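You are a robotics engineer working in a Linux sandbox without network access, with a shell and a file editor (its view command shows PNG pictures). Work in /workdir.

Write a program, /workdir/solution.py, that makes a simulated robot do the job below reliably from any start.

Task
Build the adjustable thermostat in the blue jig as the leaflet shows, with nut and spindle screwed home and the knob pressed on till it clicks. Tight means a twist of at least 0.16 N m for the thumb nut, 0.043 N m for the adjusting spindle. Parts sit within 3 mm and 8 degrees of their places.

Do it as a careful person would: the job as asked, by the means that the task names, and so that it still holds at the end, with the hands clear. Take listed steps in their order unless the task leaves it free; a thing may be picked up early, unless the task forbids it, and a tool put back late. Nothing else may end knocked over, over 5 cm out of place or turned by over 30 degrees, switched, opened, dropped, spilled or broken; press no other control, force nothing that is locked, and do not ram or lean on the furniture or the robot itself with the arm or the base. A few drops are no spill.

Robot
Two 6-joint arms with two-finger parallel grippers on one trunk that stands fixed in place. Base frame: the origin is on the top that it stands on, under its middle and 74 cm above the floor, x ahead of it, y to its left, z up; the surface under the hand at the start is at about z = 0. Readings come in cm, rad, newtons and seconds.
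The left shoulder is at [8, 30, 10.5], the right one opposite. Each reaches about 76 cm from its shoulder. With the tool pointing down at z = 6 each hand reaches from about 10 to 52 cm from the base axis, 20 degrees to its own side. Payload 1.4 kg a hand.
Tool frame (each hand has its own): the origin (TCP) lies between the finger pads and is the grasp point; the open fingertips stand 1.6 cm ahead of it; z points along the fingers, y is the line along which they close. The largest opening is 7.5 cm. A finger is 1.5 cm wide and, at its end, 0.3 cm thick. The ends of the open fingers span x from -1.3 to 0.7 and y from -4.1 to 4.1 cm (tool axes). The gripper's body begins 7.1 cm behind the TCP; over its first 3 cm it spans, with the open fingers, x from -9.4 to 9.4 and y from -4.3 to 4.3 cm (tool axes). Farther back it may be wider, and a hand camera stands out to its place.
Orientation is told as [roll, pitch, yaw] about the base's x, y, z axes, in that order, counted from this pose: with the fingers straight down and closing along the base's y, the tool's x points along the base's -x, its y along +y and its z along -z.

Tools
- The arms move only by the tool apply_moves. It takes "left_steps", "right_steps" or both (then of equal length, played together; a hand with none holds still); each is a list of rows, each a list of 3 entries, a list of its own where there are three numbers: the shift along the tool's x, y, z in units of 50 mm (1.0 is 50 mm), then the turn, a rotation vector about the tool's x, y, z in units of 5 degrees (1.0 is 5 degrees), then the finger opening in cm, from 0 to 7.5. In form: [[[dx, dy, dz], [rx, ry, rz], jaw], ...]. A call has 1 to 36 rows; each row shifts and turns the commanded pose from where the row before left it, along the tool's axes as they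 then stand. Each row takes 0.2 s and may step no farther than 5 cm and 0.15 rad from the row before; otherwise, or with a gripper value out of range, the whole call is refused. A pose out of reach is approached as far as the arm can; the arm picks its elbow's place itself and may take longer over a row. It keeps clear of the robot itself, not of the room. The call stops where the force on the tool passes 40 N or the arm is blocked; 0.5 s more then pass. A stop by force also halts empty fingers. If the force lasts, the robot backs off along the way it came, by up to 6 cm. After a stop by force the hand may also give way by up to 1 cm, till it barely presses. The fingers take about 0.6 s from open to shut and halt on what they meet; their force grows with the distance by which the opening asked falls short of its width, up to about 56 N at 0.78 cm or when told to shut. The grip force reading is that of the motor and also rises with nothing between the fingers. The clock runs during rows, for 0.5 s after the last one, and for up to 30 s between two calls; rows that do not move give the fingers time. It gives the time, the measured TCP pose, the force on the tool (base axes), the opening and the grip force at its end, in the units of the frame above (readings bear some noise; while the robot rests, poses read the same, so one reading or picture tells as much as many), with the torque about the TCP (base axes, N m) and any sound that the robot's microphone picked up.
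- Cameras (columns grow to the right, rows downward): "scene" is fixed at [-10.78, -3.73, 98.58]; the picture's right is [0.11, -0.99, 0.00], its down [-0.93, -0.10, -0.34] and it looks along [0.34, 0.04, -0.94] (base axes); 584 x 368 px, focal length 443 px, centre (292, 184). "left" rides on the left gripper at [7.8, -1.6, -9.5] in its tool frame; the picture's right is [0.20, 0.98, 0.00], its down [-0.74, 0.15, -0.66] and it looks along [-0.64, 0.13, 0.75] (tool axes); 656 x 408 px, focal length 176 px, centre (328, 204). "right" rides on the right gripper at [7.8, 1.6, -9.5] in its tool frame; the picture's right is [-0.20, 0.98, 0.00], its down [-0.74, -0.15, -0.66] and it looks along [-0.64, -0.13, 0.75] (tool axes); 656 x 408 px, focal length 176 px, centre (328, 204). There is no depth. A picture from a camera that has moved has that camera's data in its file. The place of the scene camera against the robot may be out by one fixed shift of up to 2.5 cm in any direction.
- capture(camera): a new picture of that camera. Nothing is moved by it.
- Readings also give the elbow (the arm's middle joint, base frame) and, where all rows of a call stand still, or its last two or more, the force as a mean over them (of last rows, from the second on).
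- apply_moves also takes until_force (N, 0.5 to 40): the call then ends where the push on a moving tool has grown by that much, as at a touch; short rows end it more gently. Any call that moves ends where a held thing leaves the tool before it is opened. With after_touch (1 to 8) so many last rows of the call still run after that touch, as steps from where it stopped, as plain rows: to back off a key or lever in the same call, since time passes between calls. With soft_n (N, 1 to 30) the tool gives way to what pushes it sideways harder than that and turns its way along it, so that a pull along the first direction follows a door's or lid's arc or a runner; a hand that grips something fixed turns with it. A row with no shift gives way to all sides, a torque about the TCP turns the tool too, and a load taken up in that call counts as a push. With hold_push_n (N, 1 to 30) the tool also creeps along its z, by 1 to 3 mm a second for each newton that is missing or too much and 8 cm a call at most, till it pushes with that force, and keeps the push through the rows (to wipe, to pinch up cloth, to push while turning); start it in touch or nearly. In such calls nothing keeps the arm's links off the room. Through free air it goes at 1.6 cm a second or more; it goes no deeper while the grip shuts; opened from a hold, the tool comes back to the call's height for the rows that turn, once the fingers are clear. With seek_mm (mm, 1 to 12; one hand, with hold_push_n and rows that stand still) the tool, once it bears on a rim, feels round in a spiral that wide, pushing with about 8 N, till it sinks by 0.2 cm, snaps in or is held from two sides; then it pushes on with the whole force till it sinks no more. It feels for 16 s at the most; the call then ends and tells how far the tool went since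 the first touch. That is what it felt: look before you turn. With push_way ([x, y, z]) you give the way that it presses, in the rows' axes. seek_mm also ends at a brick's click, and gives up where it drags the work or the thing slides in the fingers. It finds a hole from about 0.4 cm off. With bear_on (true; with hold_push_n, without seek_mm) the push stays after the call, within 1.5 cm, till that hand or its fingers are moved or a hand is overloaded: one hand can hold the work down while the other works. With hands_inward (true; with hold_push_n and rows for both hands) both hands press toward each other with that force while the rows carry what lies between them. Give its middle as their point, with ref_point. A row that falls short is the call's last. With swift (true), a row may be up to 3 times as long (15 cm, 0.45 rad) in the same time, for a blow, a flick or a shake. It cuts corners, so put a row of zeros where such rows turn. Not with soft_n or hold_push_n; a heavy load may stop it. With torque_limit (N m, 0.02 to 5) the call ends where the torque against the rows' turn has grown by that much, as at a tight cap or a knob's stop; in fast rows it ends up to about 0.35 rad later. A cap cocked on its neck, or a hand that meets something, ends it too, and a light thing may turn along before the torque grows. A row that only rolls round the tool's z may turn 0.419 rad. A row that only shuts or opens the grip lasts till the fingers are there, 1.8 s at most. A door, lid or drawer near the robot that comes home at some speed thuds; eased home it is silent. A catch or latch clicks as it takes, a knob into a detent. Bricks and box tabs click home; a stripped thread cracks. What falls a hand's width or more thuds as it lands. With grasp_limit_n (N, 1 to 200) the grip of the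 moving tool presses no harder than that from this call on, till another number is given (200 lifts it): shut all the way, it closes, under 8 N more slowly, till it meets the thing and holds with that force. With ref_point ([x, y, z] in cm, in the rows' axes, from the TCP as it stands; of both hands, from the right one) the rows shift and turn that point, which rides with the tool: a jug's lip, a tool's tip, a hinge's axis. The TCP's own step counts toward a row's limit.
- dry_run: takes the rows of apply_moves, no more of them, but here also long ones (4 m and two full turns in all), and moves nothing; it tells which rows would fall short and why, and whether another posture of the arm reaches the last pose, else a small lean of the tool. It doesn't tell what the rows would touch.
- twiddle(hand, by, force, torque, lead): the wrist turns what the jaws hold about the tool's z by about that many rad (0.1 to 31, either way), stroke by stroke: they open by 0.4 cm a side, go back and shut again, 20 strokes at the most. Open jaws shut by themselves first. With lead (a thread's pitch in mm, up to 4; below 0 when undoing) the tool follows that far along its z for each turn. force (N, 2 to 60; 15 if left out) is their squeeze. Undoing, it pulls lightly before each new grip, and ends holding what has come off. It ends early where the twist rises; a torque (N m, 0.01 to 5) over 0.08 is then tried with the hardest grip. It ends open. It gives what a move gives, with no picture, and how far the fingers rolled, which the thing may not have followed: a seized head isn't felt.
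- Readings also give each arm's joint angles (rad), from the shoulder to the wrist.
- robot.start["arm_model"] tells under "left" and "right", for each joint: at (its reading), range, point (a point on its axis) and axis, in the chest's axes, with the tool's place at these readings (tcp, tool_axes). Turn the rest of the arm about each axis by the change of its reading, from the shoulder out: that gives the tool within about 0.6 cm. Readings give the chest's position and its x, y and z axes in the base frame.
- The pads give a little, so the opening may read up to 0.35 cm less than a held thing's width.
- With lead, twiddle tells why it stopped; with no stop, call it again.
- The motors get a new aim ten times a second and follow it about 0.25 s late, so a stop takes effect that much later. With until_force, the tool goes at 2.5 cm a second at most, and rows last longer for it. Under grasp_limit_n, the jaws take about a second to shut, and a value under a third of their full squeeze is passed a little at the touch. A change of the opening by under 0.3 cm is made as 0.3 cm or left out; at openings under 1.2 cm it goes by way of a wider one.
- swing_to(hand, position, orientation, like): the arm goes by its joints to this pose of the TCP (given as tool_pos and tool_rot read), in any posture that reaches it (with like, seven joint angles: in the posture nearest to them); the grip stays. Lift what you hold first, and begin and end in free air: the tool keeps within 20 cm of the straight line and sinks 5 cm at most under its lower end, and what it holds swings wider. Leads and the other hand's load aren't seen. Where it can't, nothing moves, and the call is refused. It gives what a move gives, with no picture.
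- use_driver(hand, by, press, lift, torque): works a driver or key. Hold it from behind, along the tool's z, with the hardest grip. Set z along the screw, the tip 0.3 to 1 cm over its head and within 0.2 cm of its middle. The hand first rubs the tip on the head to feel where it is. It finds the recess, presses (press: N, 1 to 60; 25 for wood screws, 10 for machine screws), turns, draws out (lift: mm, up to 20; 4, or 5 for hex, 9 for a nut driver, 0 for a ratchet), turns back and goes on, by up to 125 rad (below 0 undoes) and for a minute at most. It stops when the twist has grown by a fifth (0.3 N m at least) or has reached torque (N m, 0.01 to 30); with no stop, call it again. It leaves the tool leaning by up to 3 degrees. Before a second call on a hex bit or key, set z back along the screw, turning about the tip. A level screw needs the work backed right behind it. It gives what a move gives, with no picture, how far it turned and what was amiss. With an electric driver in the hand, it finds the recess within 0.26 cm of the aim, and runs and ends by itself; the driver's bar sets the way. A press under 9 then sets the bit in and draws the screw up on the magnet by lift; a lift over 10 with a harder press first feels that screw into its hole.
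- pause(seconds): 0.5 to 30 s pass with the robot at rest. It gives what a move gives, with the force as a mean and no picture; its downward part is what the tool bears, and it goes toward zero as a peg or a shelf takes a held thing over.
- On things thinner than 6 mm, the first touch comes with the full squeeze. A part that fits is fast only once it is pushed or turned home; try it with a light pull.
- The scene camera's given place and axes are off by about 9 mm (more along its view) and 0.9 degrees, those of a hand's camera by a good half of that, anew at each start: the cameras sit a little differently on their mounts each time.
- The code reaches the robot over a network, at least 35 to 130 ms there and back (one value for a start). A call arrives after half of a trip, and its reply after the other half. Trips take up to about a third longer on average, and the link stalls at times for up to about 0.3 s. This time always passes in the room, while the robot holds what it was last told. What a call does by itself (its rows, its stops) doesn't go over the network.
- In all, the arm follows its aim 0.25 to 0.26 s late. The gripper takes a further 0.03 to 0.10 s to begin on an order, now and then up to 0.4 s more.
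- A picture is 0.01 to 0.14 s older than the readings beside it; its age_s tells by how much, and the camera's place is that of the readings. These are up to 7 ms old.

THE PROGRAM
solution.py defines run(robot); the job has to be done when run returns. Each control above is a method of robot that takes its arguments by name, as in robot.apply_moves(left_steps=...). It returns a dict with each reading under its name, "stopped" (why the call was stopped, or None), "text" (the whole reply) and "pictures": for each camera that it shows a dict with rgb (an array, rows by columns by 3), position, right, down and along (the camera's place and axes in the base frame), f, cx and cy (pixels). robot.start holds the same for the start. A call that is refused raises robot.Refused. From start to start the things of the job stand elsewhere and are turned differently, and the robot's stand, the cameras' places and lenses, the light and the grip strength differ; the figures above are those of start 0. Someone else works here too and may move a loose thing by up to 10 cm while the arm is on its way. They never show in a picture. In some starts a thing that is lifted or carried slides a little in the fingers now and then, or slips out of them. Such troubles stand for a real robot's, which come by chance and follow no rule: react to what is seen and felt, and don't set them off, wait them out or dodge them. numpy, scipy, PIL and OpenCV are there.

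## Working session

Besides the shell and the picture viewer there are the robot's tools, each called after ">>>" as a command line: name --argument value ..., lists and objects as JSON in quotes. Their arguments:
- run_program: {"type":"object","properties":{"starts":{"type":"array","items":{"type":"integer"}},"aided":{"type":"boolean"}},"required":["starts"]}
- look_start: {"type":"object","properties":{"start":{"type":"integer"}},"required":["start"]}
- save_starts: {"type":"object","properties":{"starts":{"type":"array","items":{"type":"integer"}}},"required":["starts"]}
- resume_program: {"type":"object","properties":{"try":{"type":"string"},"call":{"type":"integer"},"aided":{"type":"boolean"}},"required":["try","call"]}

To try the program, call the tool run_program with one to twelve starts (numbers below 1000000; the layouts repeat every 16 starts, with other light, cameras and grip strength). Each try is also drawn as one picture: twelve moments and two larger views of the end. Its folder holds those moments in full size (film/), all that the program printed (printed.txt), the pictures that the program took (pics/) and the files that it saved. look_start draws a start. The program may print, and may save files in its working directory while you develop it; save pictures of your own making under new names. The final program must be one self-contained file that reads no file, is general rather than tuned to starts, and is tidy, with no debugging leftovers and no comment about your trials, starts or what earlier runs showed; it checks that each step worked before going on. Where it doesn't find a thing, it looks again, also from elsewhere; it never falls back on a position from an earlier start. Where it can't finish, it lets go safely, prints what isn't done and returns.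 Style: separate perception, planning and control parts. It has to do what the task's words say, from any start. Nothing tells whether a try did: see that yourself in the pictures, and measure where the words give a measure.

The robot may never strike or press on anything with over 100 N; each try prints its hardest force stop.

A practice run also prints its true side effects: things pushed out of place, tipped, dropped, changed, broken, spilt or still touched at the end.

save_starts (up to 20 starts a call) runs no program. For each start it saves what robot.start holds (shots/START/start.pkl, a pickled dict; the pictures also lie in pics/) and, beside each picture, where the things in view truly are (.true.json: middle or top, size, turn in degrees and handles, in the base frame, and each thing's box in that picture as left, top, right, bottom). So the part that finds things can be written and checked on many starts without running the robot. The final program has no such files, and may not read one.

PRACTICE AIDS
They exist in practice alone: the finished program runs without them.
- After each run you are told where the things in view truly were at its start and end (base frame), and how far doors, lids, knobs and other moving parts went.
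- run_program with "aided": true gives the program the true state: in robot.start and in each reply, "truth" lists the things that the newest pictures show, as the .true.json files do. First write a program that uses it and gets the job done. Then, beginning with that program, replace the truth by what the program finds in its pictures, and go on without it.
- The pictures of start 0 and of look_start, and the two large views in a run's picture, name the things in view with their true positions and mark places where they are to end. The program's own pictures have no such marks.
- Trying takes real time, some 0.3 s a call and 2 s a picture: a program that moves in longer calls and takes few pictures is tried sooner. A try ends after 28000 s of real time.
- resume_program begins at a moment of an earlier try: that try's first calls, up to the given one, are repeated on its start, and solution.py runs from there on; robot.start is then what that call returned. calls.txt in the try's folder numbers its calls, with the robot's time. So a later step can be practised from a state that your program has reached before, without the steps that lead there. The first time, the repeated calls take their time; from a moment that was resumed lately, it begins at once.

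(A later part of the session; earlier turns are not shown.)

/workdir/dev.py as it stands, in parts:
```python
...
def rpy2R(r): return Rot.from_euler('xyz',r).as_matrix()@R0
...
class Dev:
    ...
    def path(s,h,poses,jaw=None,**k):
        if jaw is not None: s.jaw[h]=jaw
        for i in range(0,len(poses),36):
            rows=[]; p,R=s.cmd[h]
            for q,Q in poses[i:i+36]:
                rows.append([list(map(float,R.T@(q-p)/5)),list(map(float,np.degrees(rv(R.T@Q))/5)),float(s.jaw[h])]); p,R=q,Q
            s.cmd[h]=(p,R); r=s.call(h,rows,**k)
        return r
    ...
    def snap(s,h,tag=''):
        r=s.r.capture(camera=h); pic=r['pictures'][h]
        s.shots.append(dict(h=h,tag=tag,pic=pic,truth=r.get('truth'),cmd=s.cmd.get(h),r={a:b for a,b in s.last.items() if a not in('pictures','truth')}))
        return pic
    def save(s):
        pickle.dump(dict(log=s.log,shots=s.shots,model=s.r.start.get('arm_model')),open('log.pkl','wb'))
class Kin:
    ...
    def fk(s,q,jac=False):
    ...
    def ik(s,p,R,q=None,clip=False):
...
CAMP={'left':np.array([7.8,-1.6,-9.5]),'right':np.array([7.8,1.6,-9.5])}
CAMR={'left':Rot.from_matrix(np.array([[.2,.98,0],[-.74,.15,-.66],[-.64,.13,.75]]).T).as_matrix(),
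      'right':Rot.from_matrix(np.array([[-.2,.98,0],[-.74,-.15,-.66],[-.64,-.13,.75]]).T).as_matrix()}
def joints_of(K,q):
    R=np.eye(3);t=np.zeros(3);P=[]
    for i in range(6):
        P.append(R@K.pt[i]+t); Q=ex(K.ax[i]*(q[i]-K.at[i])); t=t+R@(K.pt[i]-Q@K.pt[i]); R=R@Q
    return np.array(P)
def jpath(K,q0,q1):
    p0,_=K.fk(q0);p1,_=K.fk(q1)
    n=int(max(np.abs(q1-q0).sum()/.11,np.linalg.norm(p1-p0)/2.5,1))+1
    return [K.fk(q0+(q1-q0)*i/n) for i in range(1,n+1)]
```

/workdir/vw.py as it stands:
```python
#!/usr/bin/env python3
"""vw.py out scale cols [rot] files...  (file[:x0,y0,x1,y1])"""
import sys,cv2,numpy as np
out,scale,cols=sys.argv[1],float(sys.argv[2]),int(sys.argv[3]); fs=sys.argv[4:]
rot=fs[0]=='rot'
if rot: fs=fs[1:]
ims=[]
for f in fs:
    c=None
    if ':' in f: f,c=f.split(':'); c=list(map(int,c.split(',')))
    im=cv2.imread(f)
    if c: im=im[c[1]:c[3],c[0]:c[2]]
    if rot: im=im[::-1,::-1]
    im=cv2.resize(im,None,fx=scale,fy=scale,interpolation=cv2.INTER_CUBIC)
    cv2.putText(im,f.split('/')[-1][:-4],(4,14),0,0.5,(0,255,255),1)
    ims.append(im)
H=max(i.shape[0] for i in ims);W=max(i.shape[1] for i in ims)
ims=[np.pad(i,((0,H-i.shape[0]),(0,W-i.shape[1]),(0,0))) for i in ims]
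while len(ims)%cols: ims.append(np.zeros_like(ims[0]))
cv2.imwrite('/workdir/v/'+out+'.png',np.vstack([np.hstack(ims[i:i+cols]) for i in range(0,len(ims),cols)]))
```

View /workdir/v/leaf0.png

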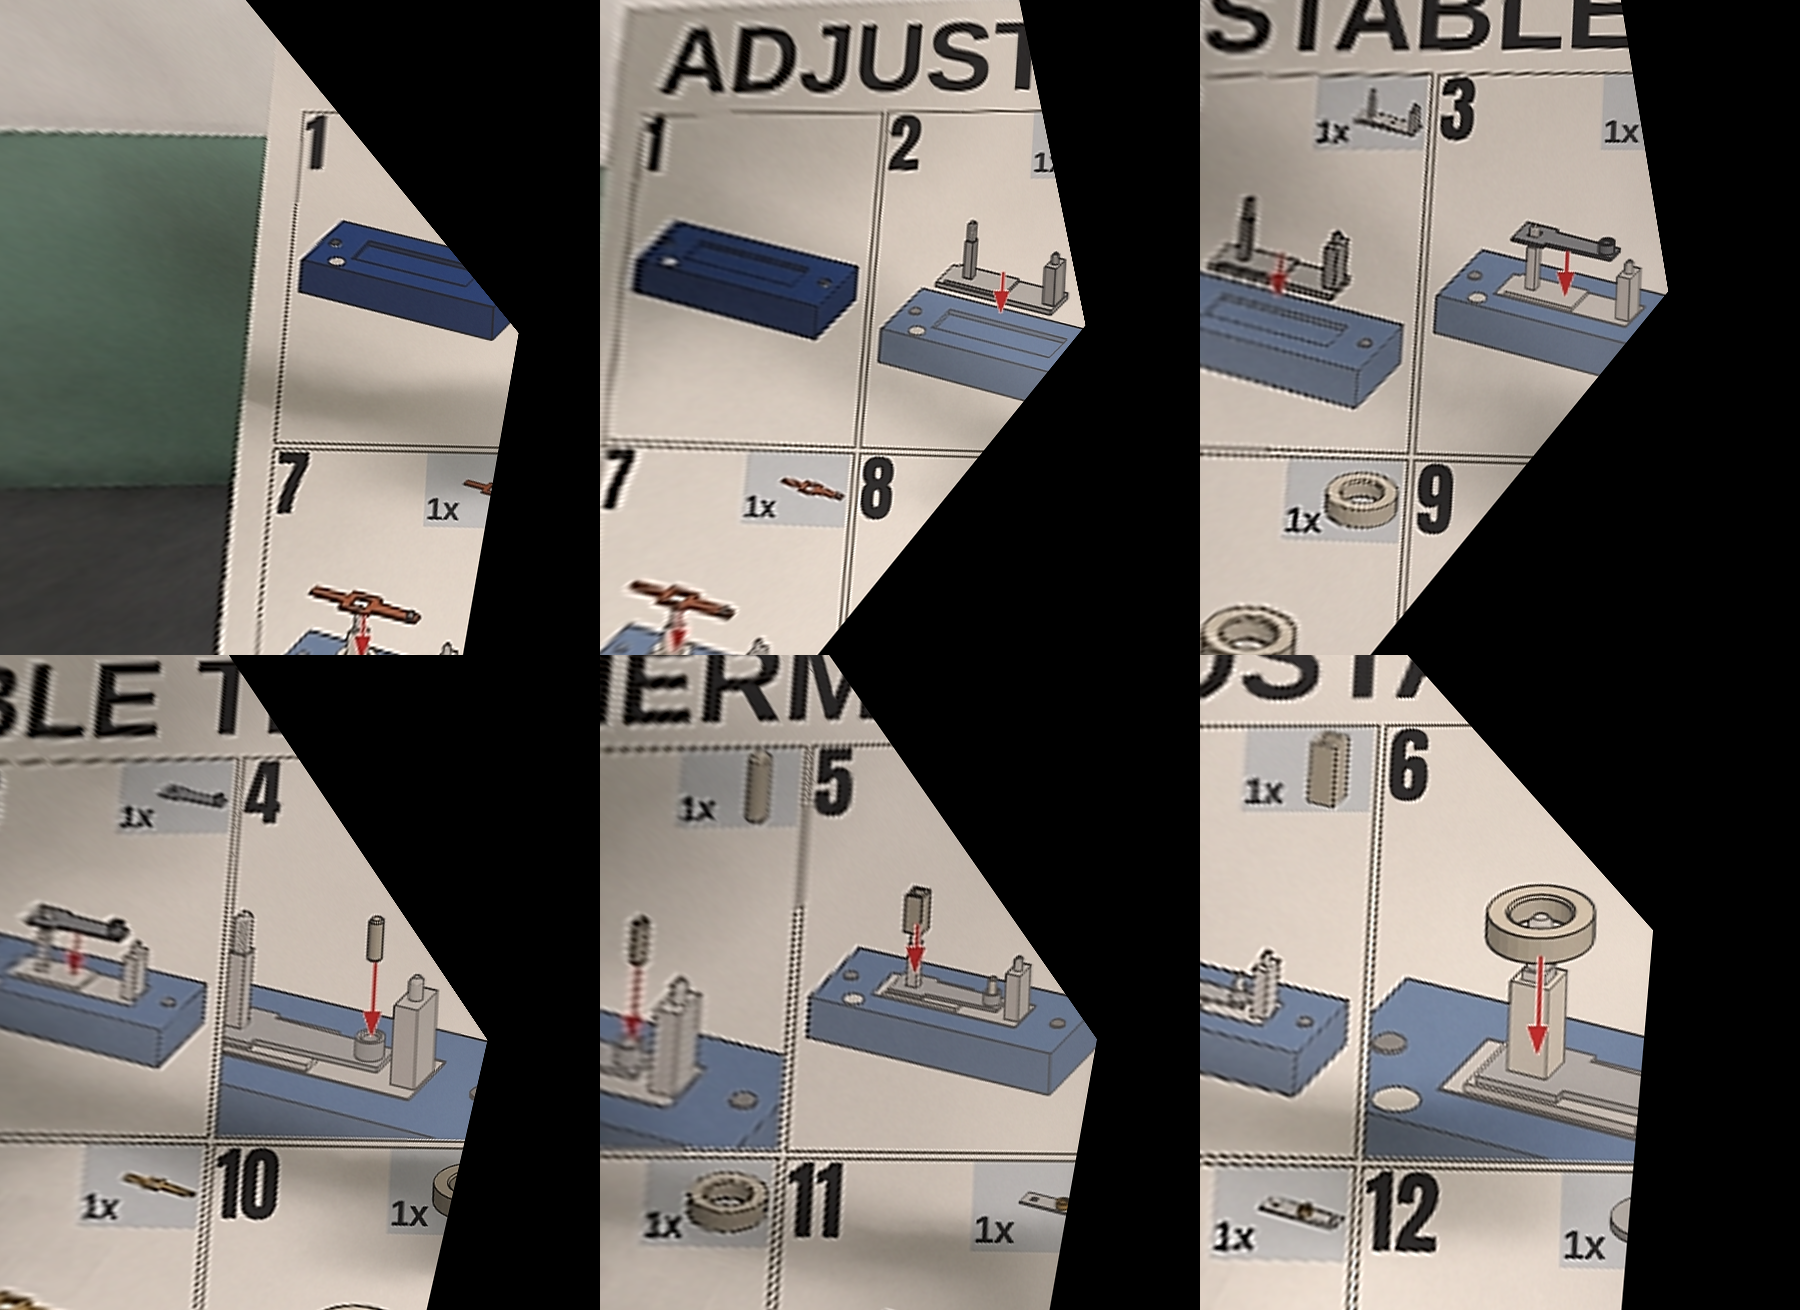

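View /workdir/v/leaf1.png

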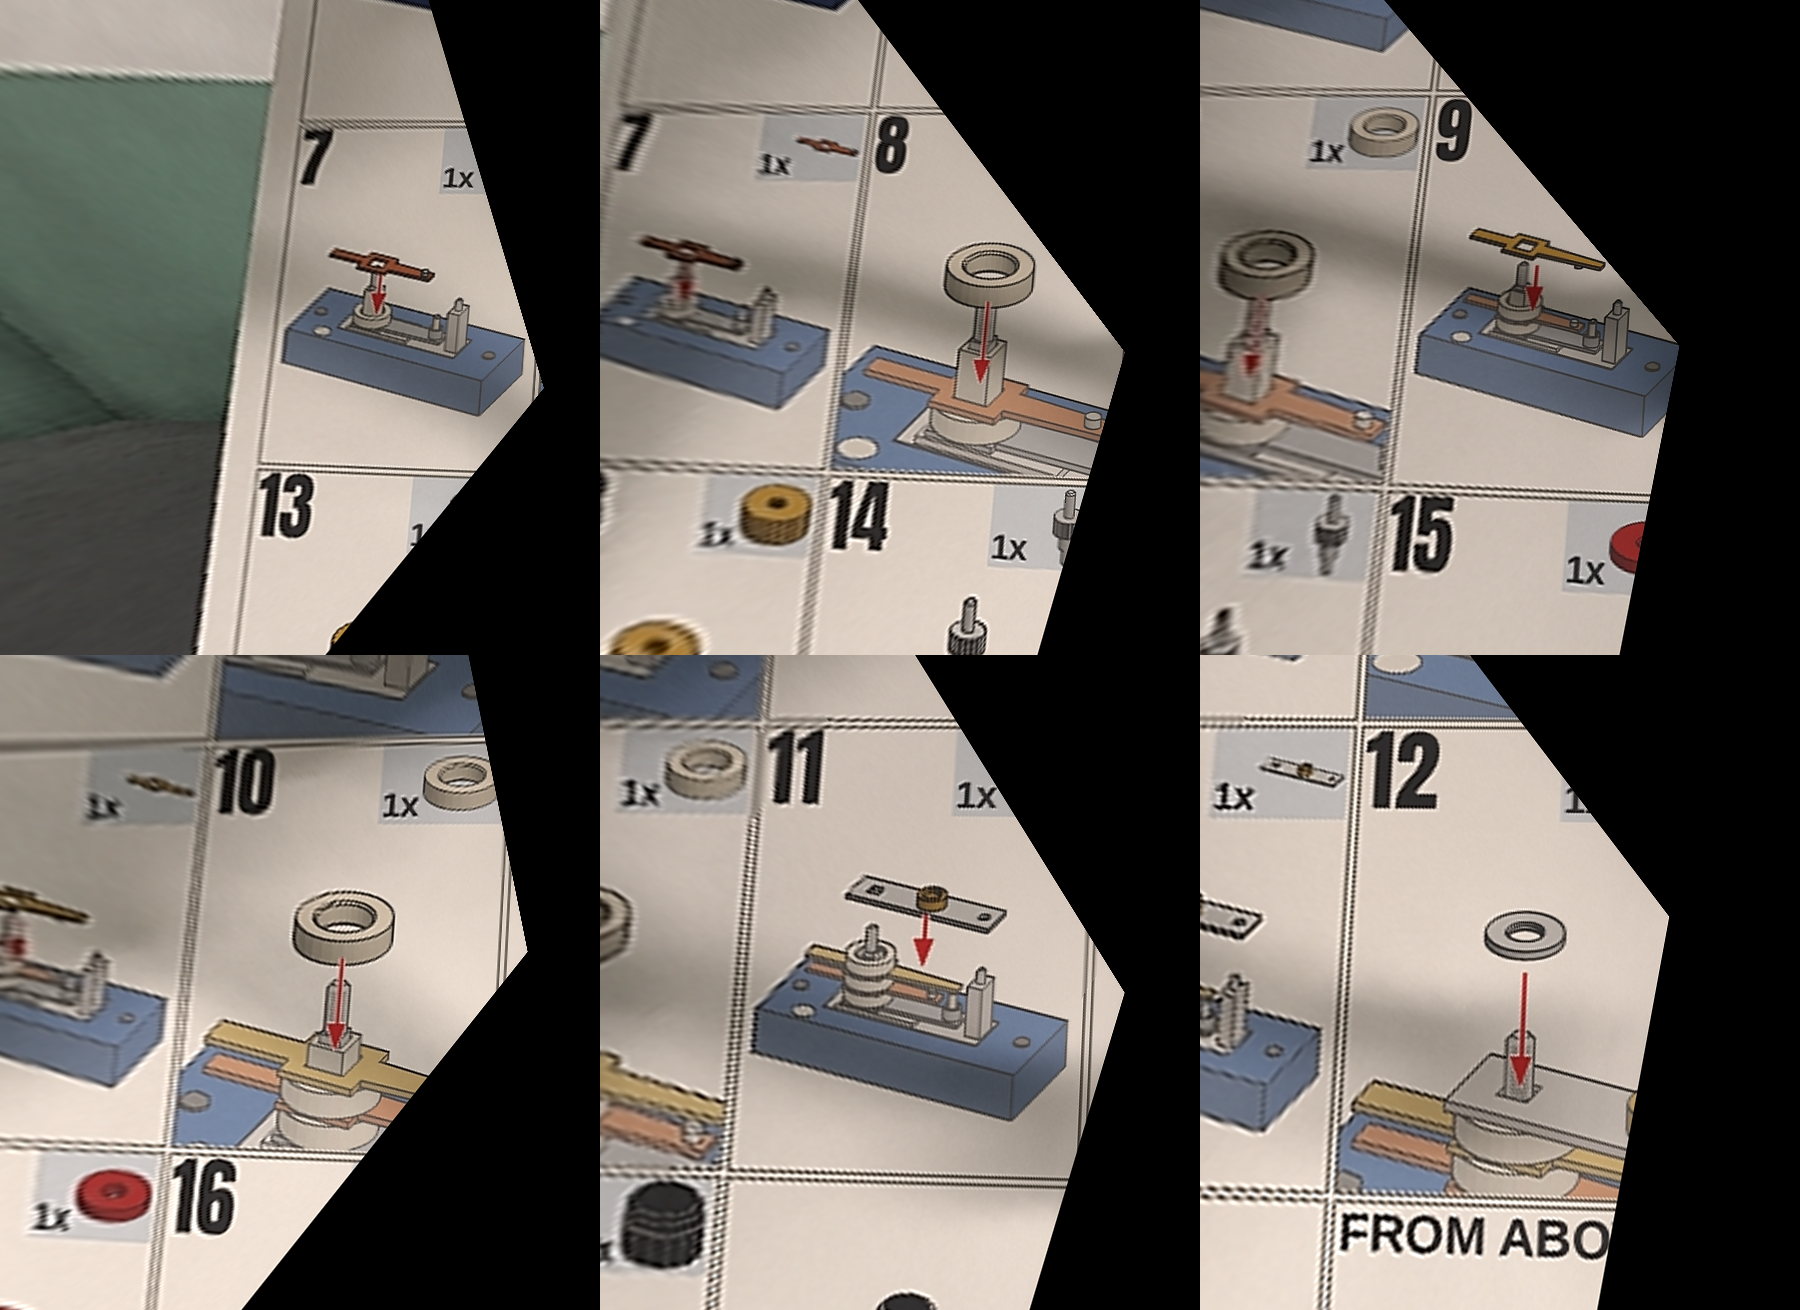

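View /workdir/v/leaf2.png

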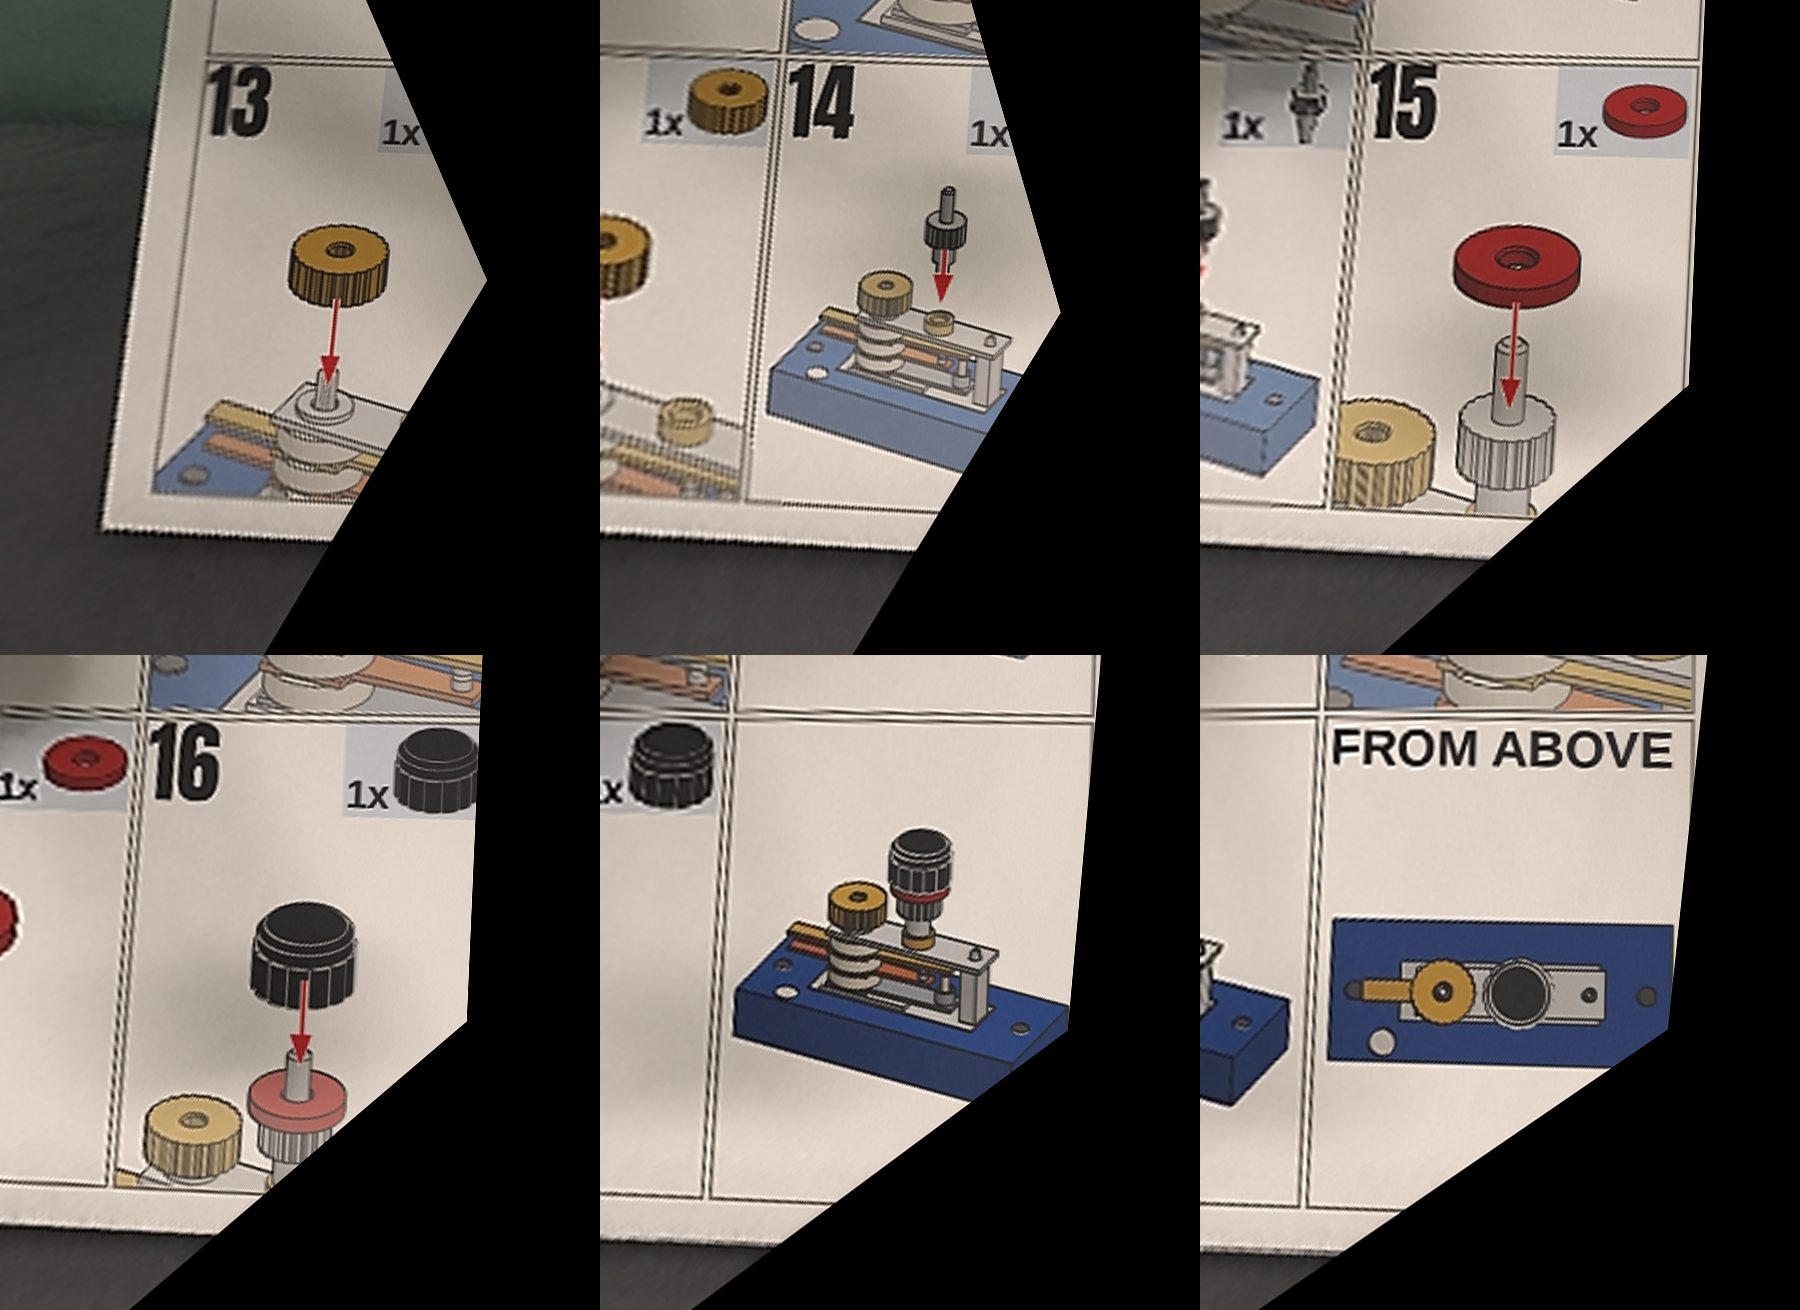

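```bash
cd /workdir
cat > plan_parts.py <<'EOF'
from dev import *
from scipy.optimize import minimize
d=pickle.load(open('shots/0/start.pkl','rb'))
def bp(c,u,v,z):
    r=c['along']+c['right']*(u-c['cx'])/c['f']+c['down']*(v-c['cy'])/c['f']; return c['position']+r*(z-c['position'][2])/r[2]
c=d['pictures']['scene']; off=np.array([15.3,-11,1.7])-bp(c,530/1.6,349/1.6,1.7); tube=bp(c,576/1.6,344/1.6,1.5)+off; jig=bp(c,385/1.6,255/1.6,2)+off;print(tube,jig)
a=np.radians(27); n=np.array([-np.cos(a),0,np.sin(a)]); O=np.array([46.5,41.5,0])
body=np.array([[0,0,1.6,.5],[0,0,-5,3],[3,2,-8,2.5],[-3,2,-8,2.5],[3,-2,-8,2.5],[-3,-2,-8,2.5],[7.8,0,-9.5,2.8],[0,0,-13,3.5]])
obst=np.array([[39.5,21.9,1.5,4.5],[0,0,5,7],[0,0,12,4],[0,0,20,4],[37.6,-31,5,5],[31.4,-31,5,5],[25,-31,5,5],[37.6,-37,5,5],[31.4,-37,5,5],[25,-37,5,5]])
def clear(K,h,q):
    p,R=K.fk(q); b=body[:,:3].copy(); b[6]=CAMP[h]; P=np.vstack([p+b@R.T,joints_of(K,q)[3:]]); r=np.r_[body[:,3],4.5,4.5,4]
    return min(((P-O)@n-r).min(),(P[:,2]-r-2.3).min(),(np.linalg.norm(P[:,None]-obst[:,:3],axis=2)-r[:,None]-obst[:,3]).min())
def cost(K,h,q,T,rad,w,q0):
    p,R=K.fk(q); c=p+R@CAMP[h]; Rc=R@CAMR[h]
    e1=np.cross(w,[0,0,1.]);e1/=np.linalg.norm(e1);e2=np.cross(w,e1)
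    pts=T+np.array([[0,0,0],e1,-e1,e2*.7,-e2*.7])*rad; X=(pts-c)@Rc; z=np.maximum(X[:,2],.5)
    u=176*X[:,0]/z; v=176*X[:,1]/z
    area=abs((u[1]-u[2])*(v[3]-v[4])-(u[3]-u[4])*(v[1]-v[2]))/rad**2/2.8
    out=np.maximum(abs(u)-290,0).sum()+np.maximum(abs(v)-180,0).sum()
    occ=np.maximum(np.minimum(110-abs(u),v+45),0).sum()
    m=np.minimum(q-K.rng[:,0],K.rng[:,1]-q); dv=(c-T)/np.linalg.norm(c-T)
    return -np.log(area+1)+(out+occ)*.03+max(0,1.8-clear(K,h,q))*2+np.maximum(.12-m,0).sum()*20+.02*((q-q0)**2).sum()+np.maximum(1-X[:,2],0).sum()+6*(1-dv@w),area,np.degrees(np.arccos(dv@w))
rng=np.random.default_rng(0); plan=[]
T={'left':[('bracket',[39.5,21.9,2],4.5),('bridge',[39.8,31.7,1.7],4),('brass',[35,31.1,1.5],4),('copper',[30.6,30.4,1.6],4),('bimetal',[25.4,30.6,1.7],3.5),('nut',[30.7,19,.6],2),('jig',[jig[0],jig[1],2],6.5),('spindle',[37.9,6.4,.9],3),('pin',[41.7,2.5,.6],1.5)],
   'right':[('washer',[34.1,-5.9,1.7],2.5),('spacer',[30.7,-11.3,2.2],4),('pegs',[26.5,-6.5,2.2],4),('tube',tube,1.8),('knob',[15.3,-11,.9],2)]}
for h in T:
  K=Kin(d['arm_model'][h]); q0=K.at.copy()
  for name,t,rad in T[h]:
    t=np.array(t)
    for az,el in ((180,85),(180,35),(90,35),(270,35),(0,45)):
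      az,el=np.radians([az,el]); w=np.array([np.cos(az)*np.cos(el),np.sin(az)*np.cos(el),np.sin(el)])
      best=None
      for k in range(5):
        s=K.ik(t+[0,0,7],rpy2R([rng.normal()*.4,-.3+rng.normal()*.3,rng.uniform(-2,2)]),clip=True)[0]
        r=minimize(lambda q:cost(K,h,q,t,rad,w,q0)[0],s,method='Nelder-Mead',options=dict(maxfev=600,initial_simplex=np.vstack([s,s+np.eye(6)*.25])))
        if best is None or r.fun<best.fun: best=r
      q=best.x; cl=lambda a,b:min(clear(K,h,a+(b-a)*s) for s in np.linspace(0,1,25))
      via=None
      if cl(q0,q)<1.4:
        for k in range(600):
            v=(q0+q)/2+rng.normal(0,.1+k/1500,6)
            if np.minimum(v-K.rng[:,0],K.rng[:,1]-v).min()>.08 and cl(q0,v)>1.4 and cl(v,q)>1.4: via=v;break
        else: print('skip',name); continue
      _,ar,ang=cost(K,h,q,t,rad,w,q0); print(name,round(ar**.5),round(ang),round(clear(K,h,q),1),via is not None,end='; ',flush=True)
      plan.append((h,name,via,q)); q0=q
  v=None
  for k in range(900):
      v=(q0+K.at)/2+rng.normal(0,.1+k/1500,6)
      if np.minimum(v-K.rng[:,0],K.rng[:,1]-v).min()>.08 and cl(q0,v)>1.4 and cl(v,K.at)>-1: break
  plan.append((h,'home',v,K.at))
pickle.dump(plan,open('partq.pkl','wb'))
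EOF
time python3 plan_parts.py
cat > solution.py <<'EOF'
import sys; sys.path.insert(0,'/workdir')
from dev import *
def run(robot):
    D=Dev(robot); K={h:Kin(robot.start['arm_model'][h]) for h in ('left','right')}; Q={h:K[h].at for h in K}
    D.jaw={h:0. for h in K}
    for h,name,via,q in pickle.load(open('/workdir/partq.pkl','rb')):
        P=jpath(K[h],Q[h],q) if via is None else jpath(K[h],Q[h],via)+jpath(K[h],via,q)
        D.path(h,P+[P[-1]]); Q[h]=q; D.snap(h,name)
    D.save()
EOF
```

```text
[ 16.78617249 -17.46068432   1.5       ] [27.32548301 11.46535637  2.        ]
bracket 24 8 1.8 False; bracket 31 16 2.0 True; bracket 20 14 1.8 True; bracket 16 11 1.8 False; bracket 20 10 1.8 True; bridge 28 11 1.8 False; bridge 34 6 2.0 True; bridge 26 17 1.8 True; bridge 23 9 1.8 True; bridge 23 17 1.8 False; brass 23 5 1.8 False; brass 25 4 1.8 True; brass 24 3 1.8 True; brass 23 12 1.8 True; brass 21 8 1.8 True; copper 26 10 1.8 True; copper 27 11 1.8 True; copper 20 18 1.8 True; copper 34 7 2.9 True; copper 22 13 1.8 False; bimetal 36 11 1.8 True; bimetal 38 17 1.8 False; bimetal 25 8 1.8 True; bimetal 34 3 1.8 True; bimetal 26 11 1.8 True; nut 36 15 1.8 True; nut 34 8 1.8 False; nut 45 20 1.8 True; nut 46 17 1.8 True; nut 30 6 1.8 True; jig 18 9 10.2 False; jig 20 5 1.8 False; jig 18 29 1.8 True; jig 21 2 1.8 True; jig 17 6 1.8 True; spindle 31 11 1.8 True; spindle 33 15 1.9 True; spindle 34 8 1.8 True; spindle 34 5 1.9 True; spindle 25 9 1.8 True; pin 35 15 1.8 False; pin 40 4 1.8 True; pin 20 12 1.8 False; pin 28 9 2.2 True; pin 32 19 1.8 False; skip washer
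skip washer
skip washer
skip washer
skip washer
skip spacer
skip spacer
skip spacer
skip spacer
skip spacer
skip pegs
skip pegs
skip pegs
skip pegs
skip pegs
skip tube
skip tube
skip tube
skip tube
skip tube
skip knob
skip knob
skip knob
skip knob
skip knob
real	2m18.433s
user	2m15.403s
sys	0m0.266s
```

```bash
cd /workdir; cp partq.pkl partq_left.pkl; python3 - <<'EOF'
s=open('plan_parts.py').read()
s=s.replace("for h in T:\n  K=Kin(d['arm_model'][h]); q0=K.at.copy()","plan=[p for p in pickle.load(open('partq_left.pkl','rb')) if p[0]=='left']\nfor h in ['right']:\n  K=Kin(d['arm_model'][h]); q0=K.ik(np.array([33,-15,14.]),rpy2R([0,-.1,0]))[0]; plan.append((h,'up',K.ik(np.array([38,-29,15.]),rpy2R([0,-.1,0]))[0],q0))")
s=s.replace("  plan.append((h,'home',v,K.at))\n","")
open('plan_parts.py','w').write(s)
EOF
time python3 plan_parts.py
```

```text
[ 16.78617249 -17.46068432   1.5       ] [27.32548301 11.46535637  2.        ]
washer 45 27 1.8 False; washer 44 19 1.8 False; washer 39 10 1.8 True; washer 37 18 1.8 True; washer 29 8 1.8 True; spacer 24 21 1.8 True; spacer 34 7 3.5 False; spacer 24 11 1.8 True; spacer 28 5 2.9 False; spacer 30 20 1.8 True; pegs 35 12 1.8 True; pegs 35 4 2.2 False; pegs 29 8 1.8 True; pegs 20 10 1.8 True; pegs 22 10 1.8 False; tube 42 6 1.8 True; tube 55 23 1.8 False; tube 43 5 1.8 True; tube 39 19 1.8 True; tube 29 8 1.8 True; knob 33 6 1.8 True; knob 47 21 1.8 True; knob 37 4 1.8 True; knob 33 9 1.8 True; knob 26 11 1.8 True; 
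real	0m22.677s
user	0m22.715s
sys	0m0.080s
```

>>> run_program --starts '[0]'

```text
start 0: the program ran to its end; ended at 592 s after 178 calls; force stops 0; side effects: none; picture: runs/005_start0/film.png
truly, at the start (base frame, cm): thermostat bracket middle [39.5, 21.9, 2.1], turned 18.0 degrees; bimetal strip middle [25.4, 30.6, 1.8], turned -95.0 degrees; ceramic push pin middle [41.7, 2.5, 0.7], turned 40.0 degrees; ceramic spacer middle [31.2, -9.3, 1.9], turned -90.0 degrees; copper contact blade middle [30.6, 30.4, 1.6], turned -86.0 degrees; ceramic spacer middle [25.5, -8.9, 2.7], turned -93.0 degrees; brass contact blade middle [35.0, 31.1, 1.4], turned -91.0 degrees; ceramic spacer middle [25.5, -13.4, 2.7], turned -90.0 degrees; steel bridge middle [39.8, 31.7, 1.8], turned -88.0 degrees; washer middle [34.1, -5.9, 1.7], turned -85.0 degrees; red stop ring middle [30.3, -13.4, 2.6], turned -90.0 degrees; thumb nut middle [30.7, 19.0, 0.6], turned -135.0 degrees; adjusting spindle middle [37.9, 6.4, 0.9], turned 70.0 degrees; black knob middle [15.3, -11.0, 0.9], turned -88.0 degrees; stiff-lead thermostat middle [37.6, -31.2, 4.7], turned -84.0 degrees; stiff-lead thermostat middle [37.6, -37.3, 4.7], turned -103.0 degrees
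truly, at the end (base frame, cm): thermostat bracket middle [39.5, 21.9, 2.1], turned 18.0 degrees; bimetal strip middle [25.4, 30.6, 1.8], turned -95.0 degrees; ceramic push pin middle [41.7, 2.5, 0.7], turned 40.0 degrees; square ceramic tube middle [16.6, -17.5, 1.0], turned -41.0 degrees; ceramic spacer middle [31.2, -9.3, 1.9], turned -90.0 degrees; copper contact blade middle [30.6, 30.4, 1.6], turned -86.0 degrees; ceramic spacer middle [25.5, -8.9, 2.7], turned -93.0 degrees; brass contact blade middle [35.0, 31.1, 1.4], turned -91.0 degrees; ceramic spacer middle [25.5, -13.4, 2.7], turned -90.0 degrees; steel bridge middle [39.8, 31.7, 1.8], turned -88.0 degrees; red stop ring middle [30.3, -13.4, 2.6], turned -90.0 degrees; thumb nut middle [30.7, 19.0, 0.6], turned -135.0 degrees; adjusting spindle middle [37.9, 6.4, 0.9], turned 70.0 degrees; black knob middle [15.3, -11.0, 0.9], turned -88.0 degrees; stiff-lead thermostat middle [25.2, -31.0, 4.7], turned -94.0 degrees; stiff-lead thermostat middle [31.4, -31.1, 4.7], turned -77.0 degrees
```

```bash
cd /workdir; cat runs/005_start0/printed.txt; cat > t2.py <<'EOF'
from dev import *
import cv2,sys
L=pickle.load(open('runs/005_start0/log.pkl','rb'))
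T=dict([(a,(np.array(b),c)) for a,b,c in [('bracket',[39.5,21.9,2],5.5),('bridge',[39.8,31.7,1.7],5),('brass',[35,31.1,1.5],5),('copper',[30.6,30.4,1.6],5),('bimetal',[25.4,30.6,1.7],4.5),('nut',[30.7,19,.6],2.5),('jig',[27.3,11,2],7.5),('spindle',[37.9,6.4,.9],3.5),('pin',[41.7,2.5,.6],2),('washer',[34.1,-5.9,1.7],3),('spacer',[30.7,-11.3,2.2],5),('pegs',[26.5,-6.5,2.2],5),('tube',[16.6,-17.5,1],2.4),('knob',[15.3,-11,.9],2.5)]])
def look(c,t,rad,N=400):
    w=t-c['position'];w/=np.linalg.norm(w); e1=np.cross(w,[0,0,1]);e1/=np.linalg.norm(e1);e2=np.cross(w,e1)
    u,v=np.meshgrid(np.linspace(-rad,rad,N),np.linspace(-rad,rad,N))
    P=t+u[...,None]*e1+v[...,None]*e2-c['position']
    z=P@c['along']; x=c['f']*(P@c['right'])/z+c['cx']; y=c['f']*(P@c['down'])/z+c['cy']
    return cv2.remap(c['rgb'][:,:,::-1],x.astype('f4'),y.astype('f4'),cv2.INTER_CUBIC)
for out,names in dict(pa=['bracket','bridge','brass','copper'],pb=['bimetal','nut','jig','spindle'],pc=['washer','spacer','pegs'],pd=['pin','tube','knob']).items():
    cv2.imwrite(f'v/{out}.png',np.vstack([np.hstack([look(s['pic'],*T[n]) for s in L['shots'] if s['tag']==n]) for n in names]))
EOF
python3 t2.py
```

```text
(no output)
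```

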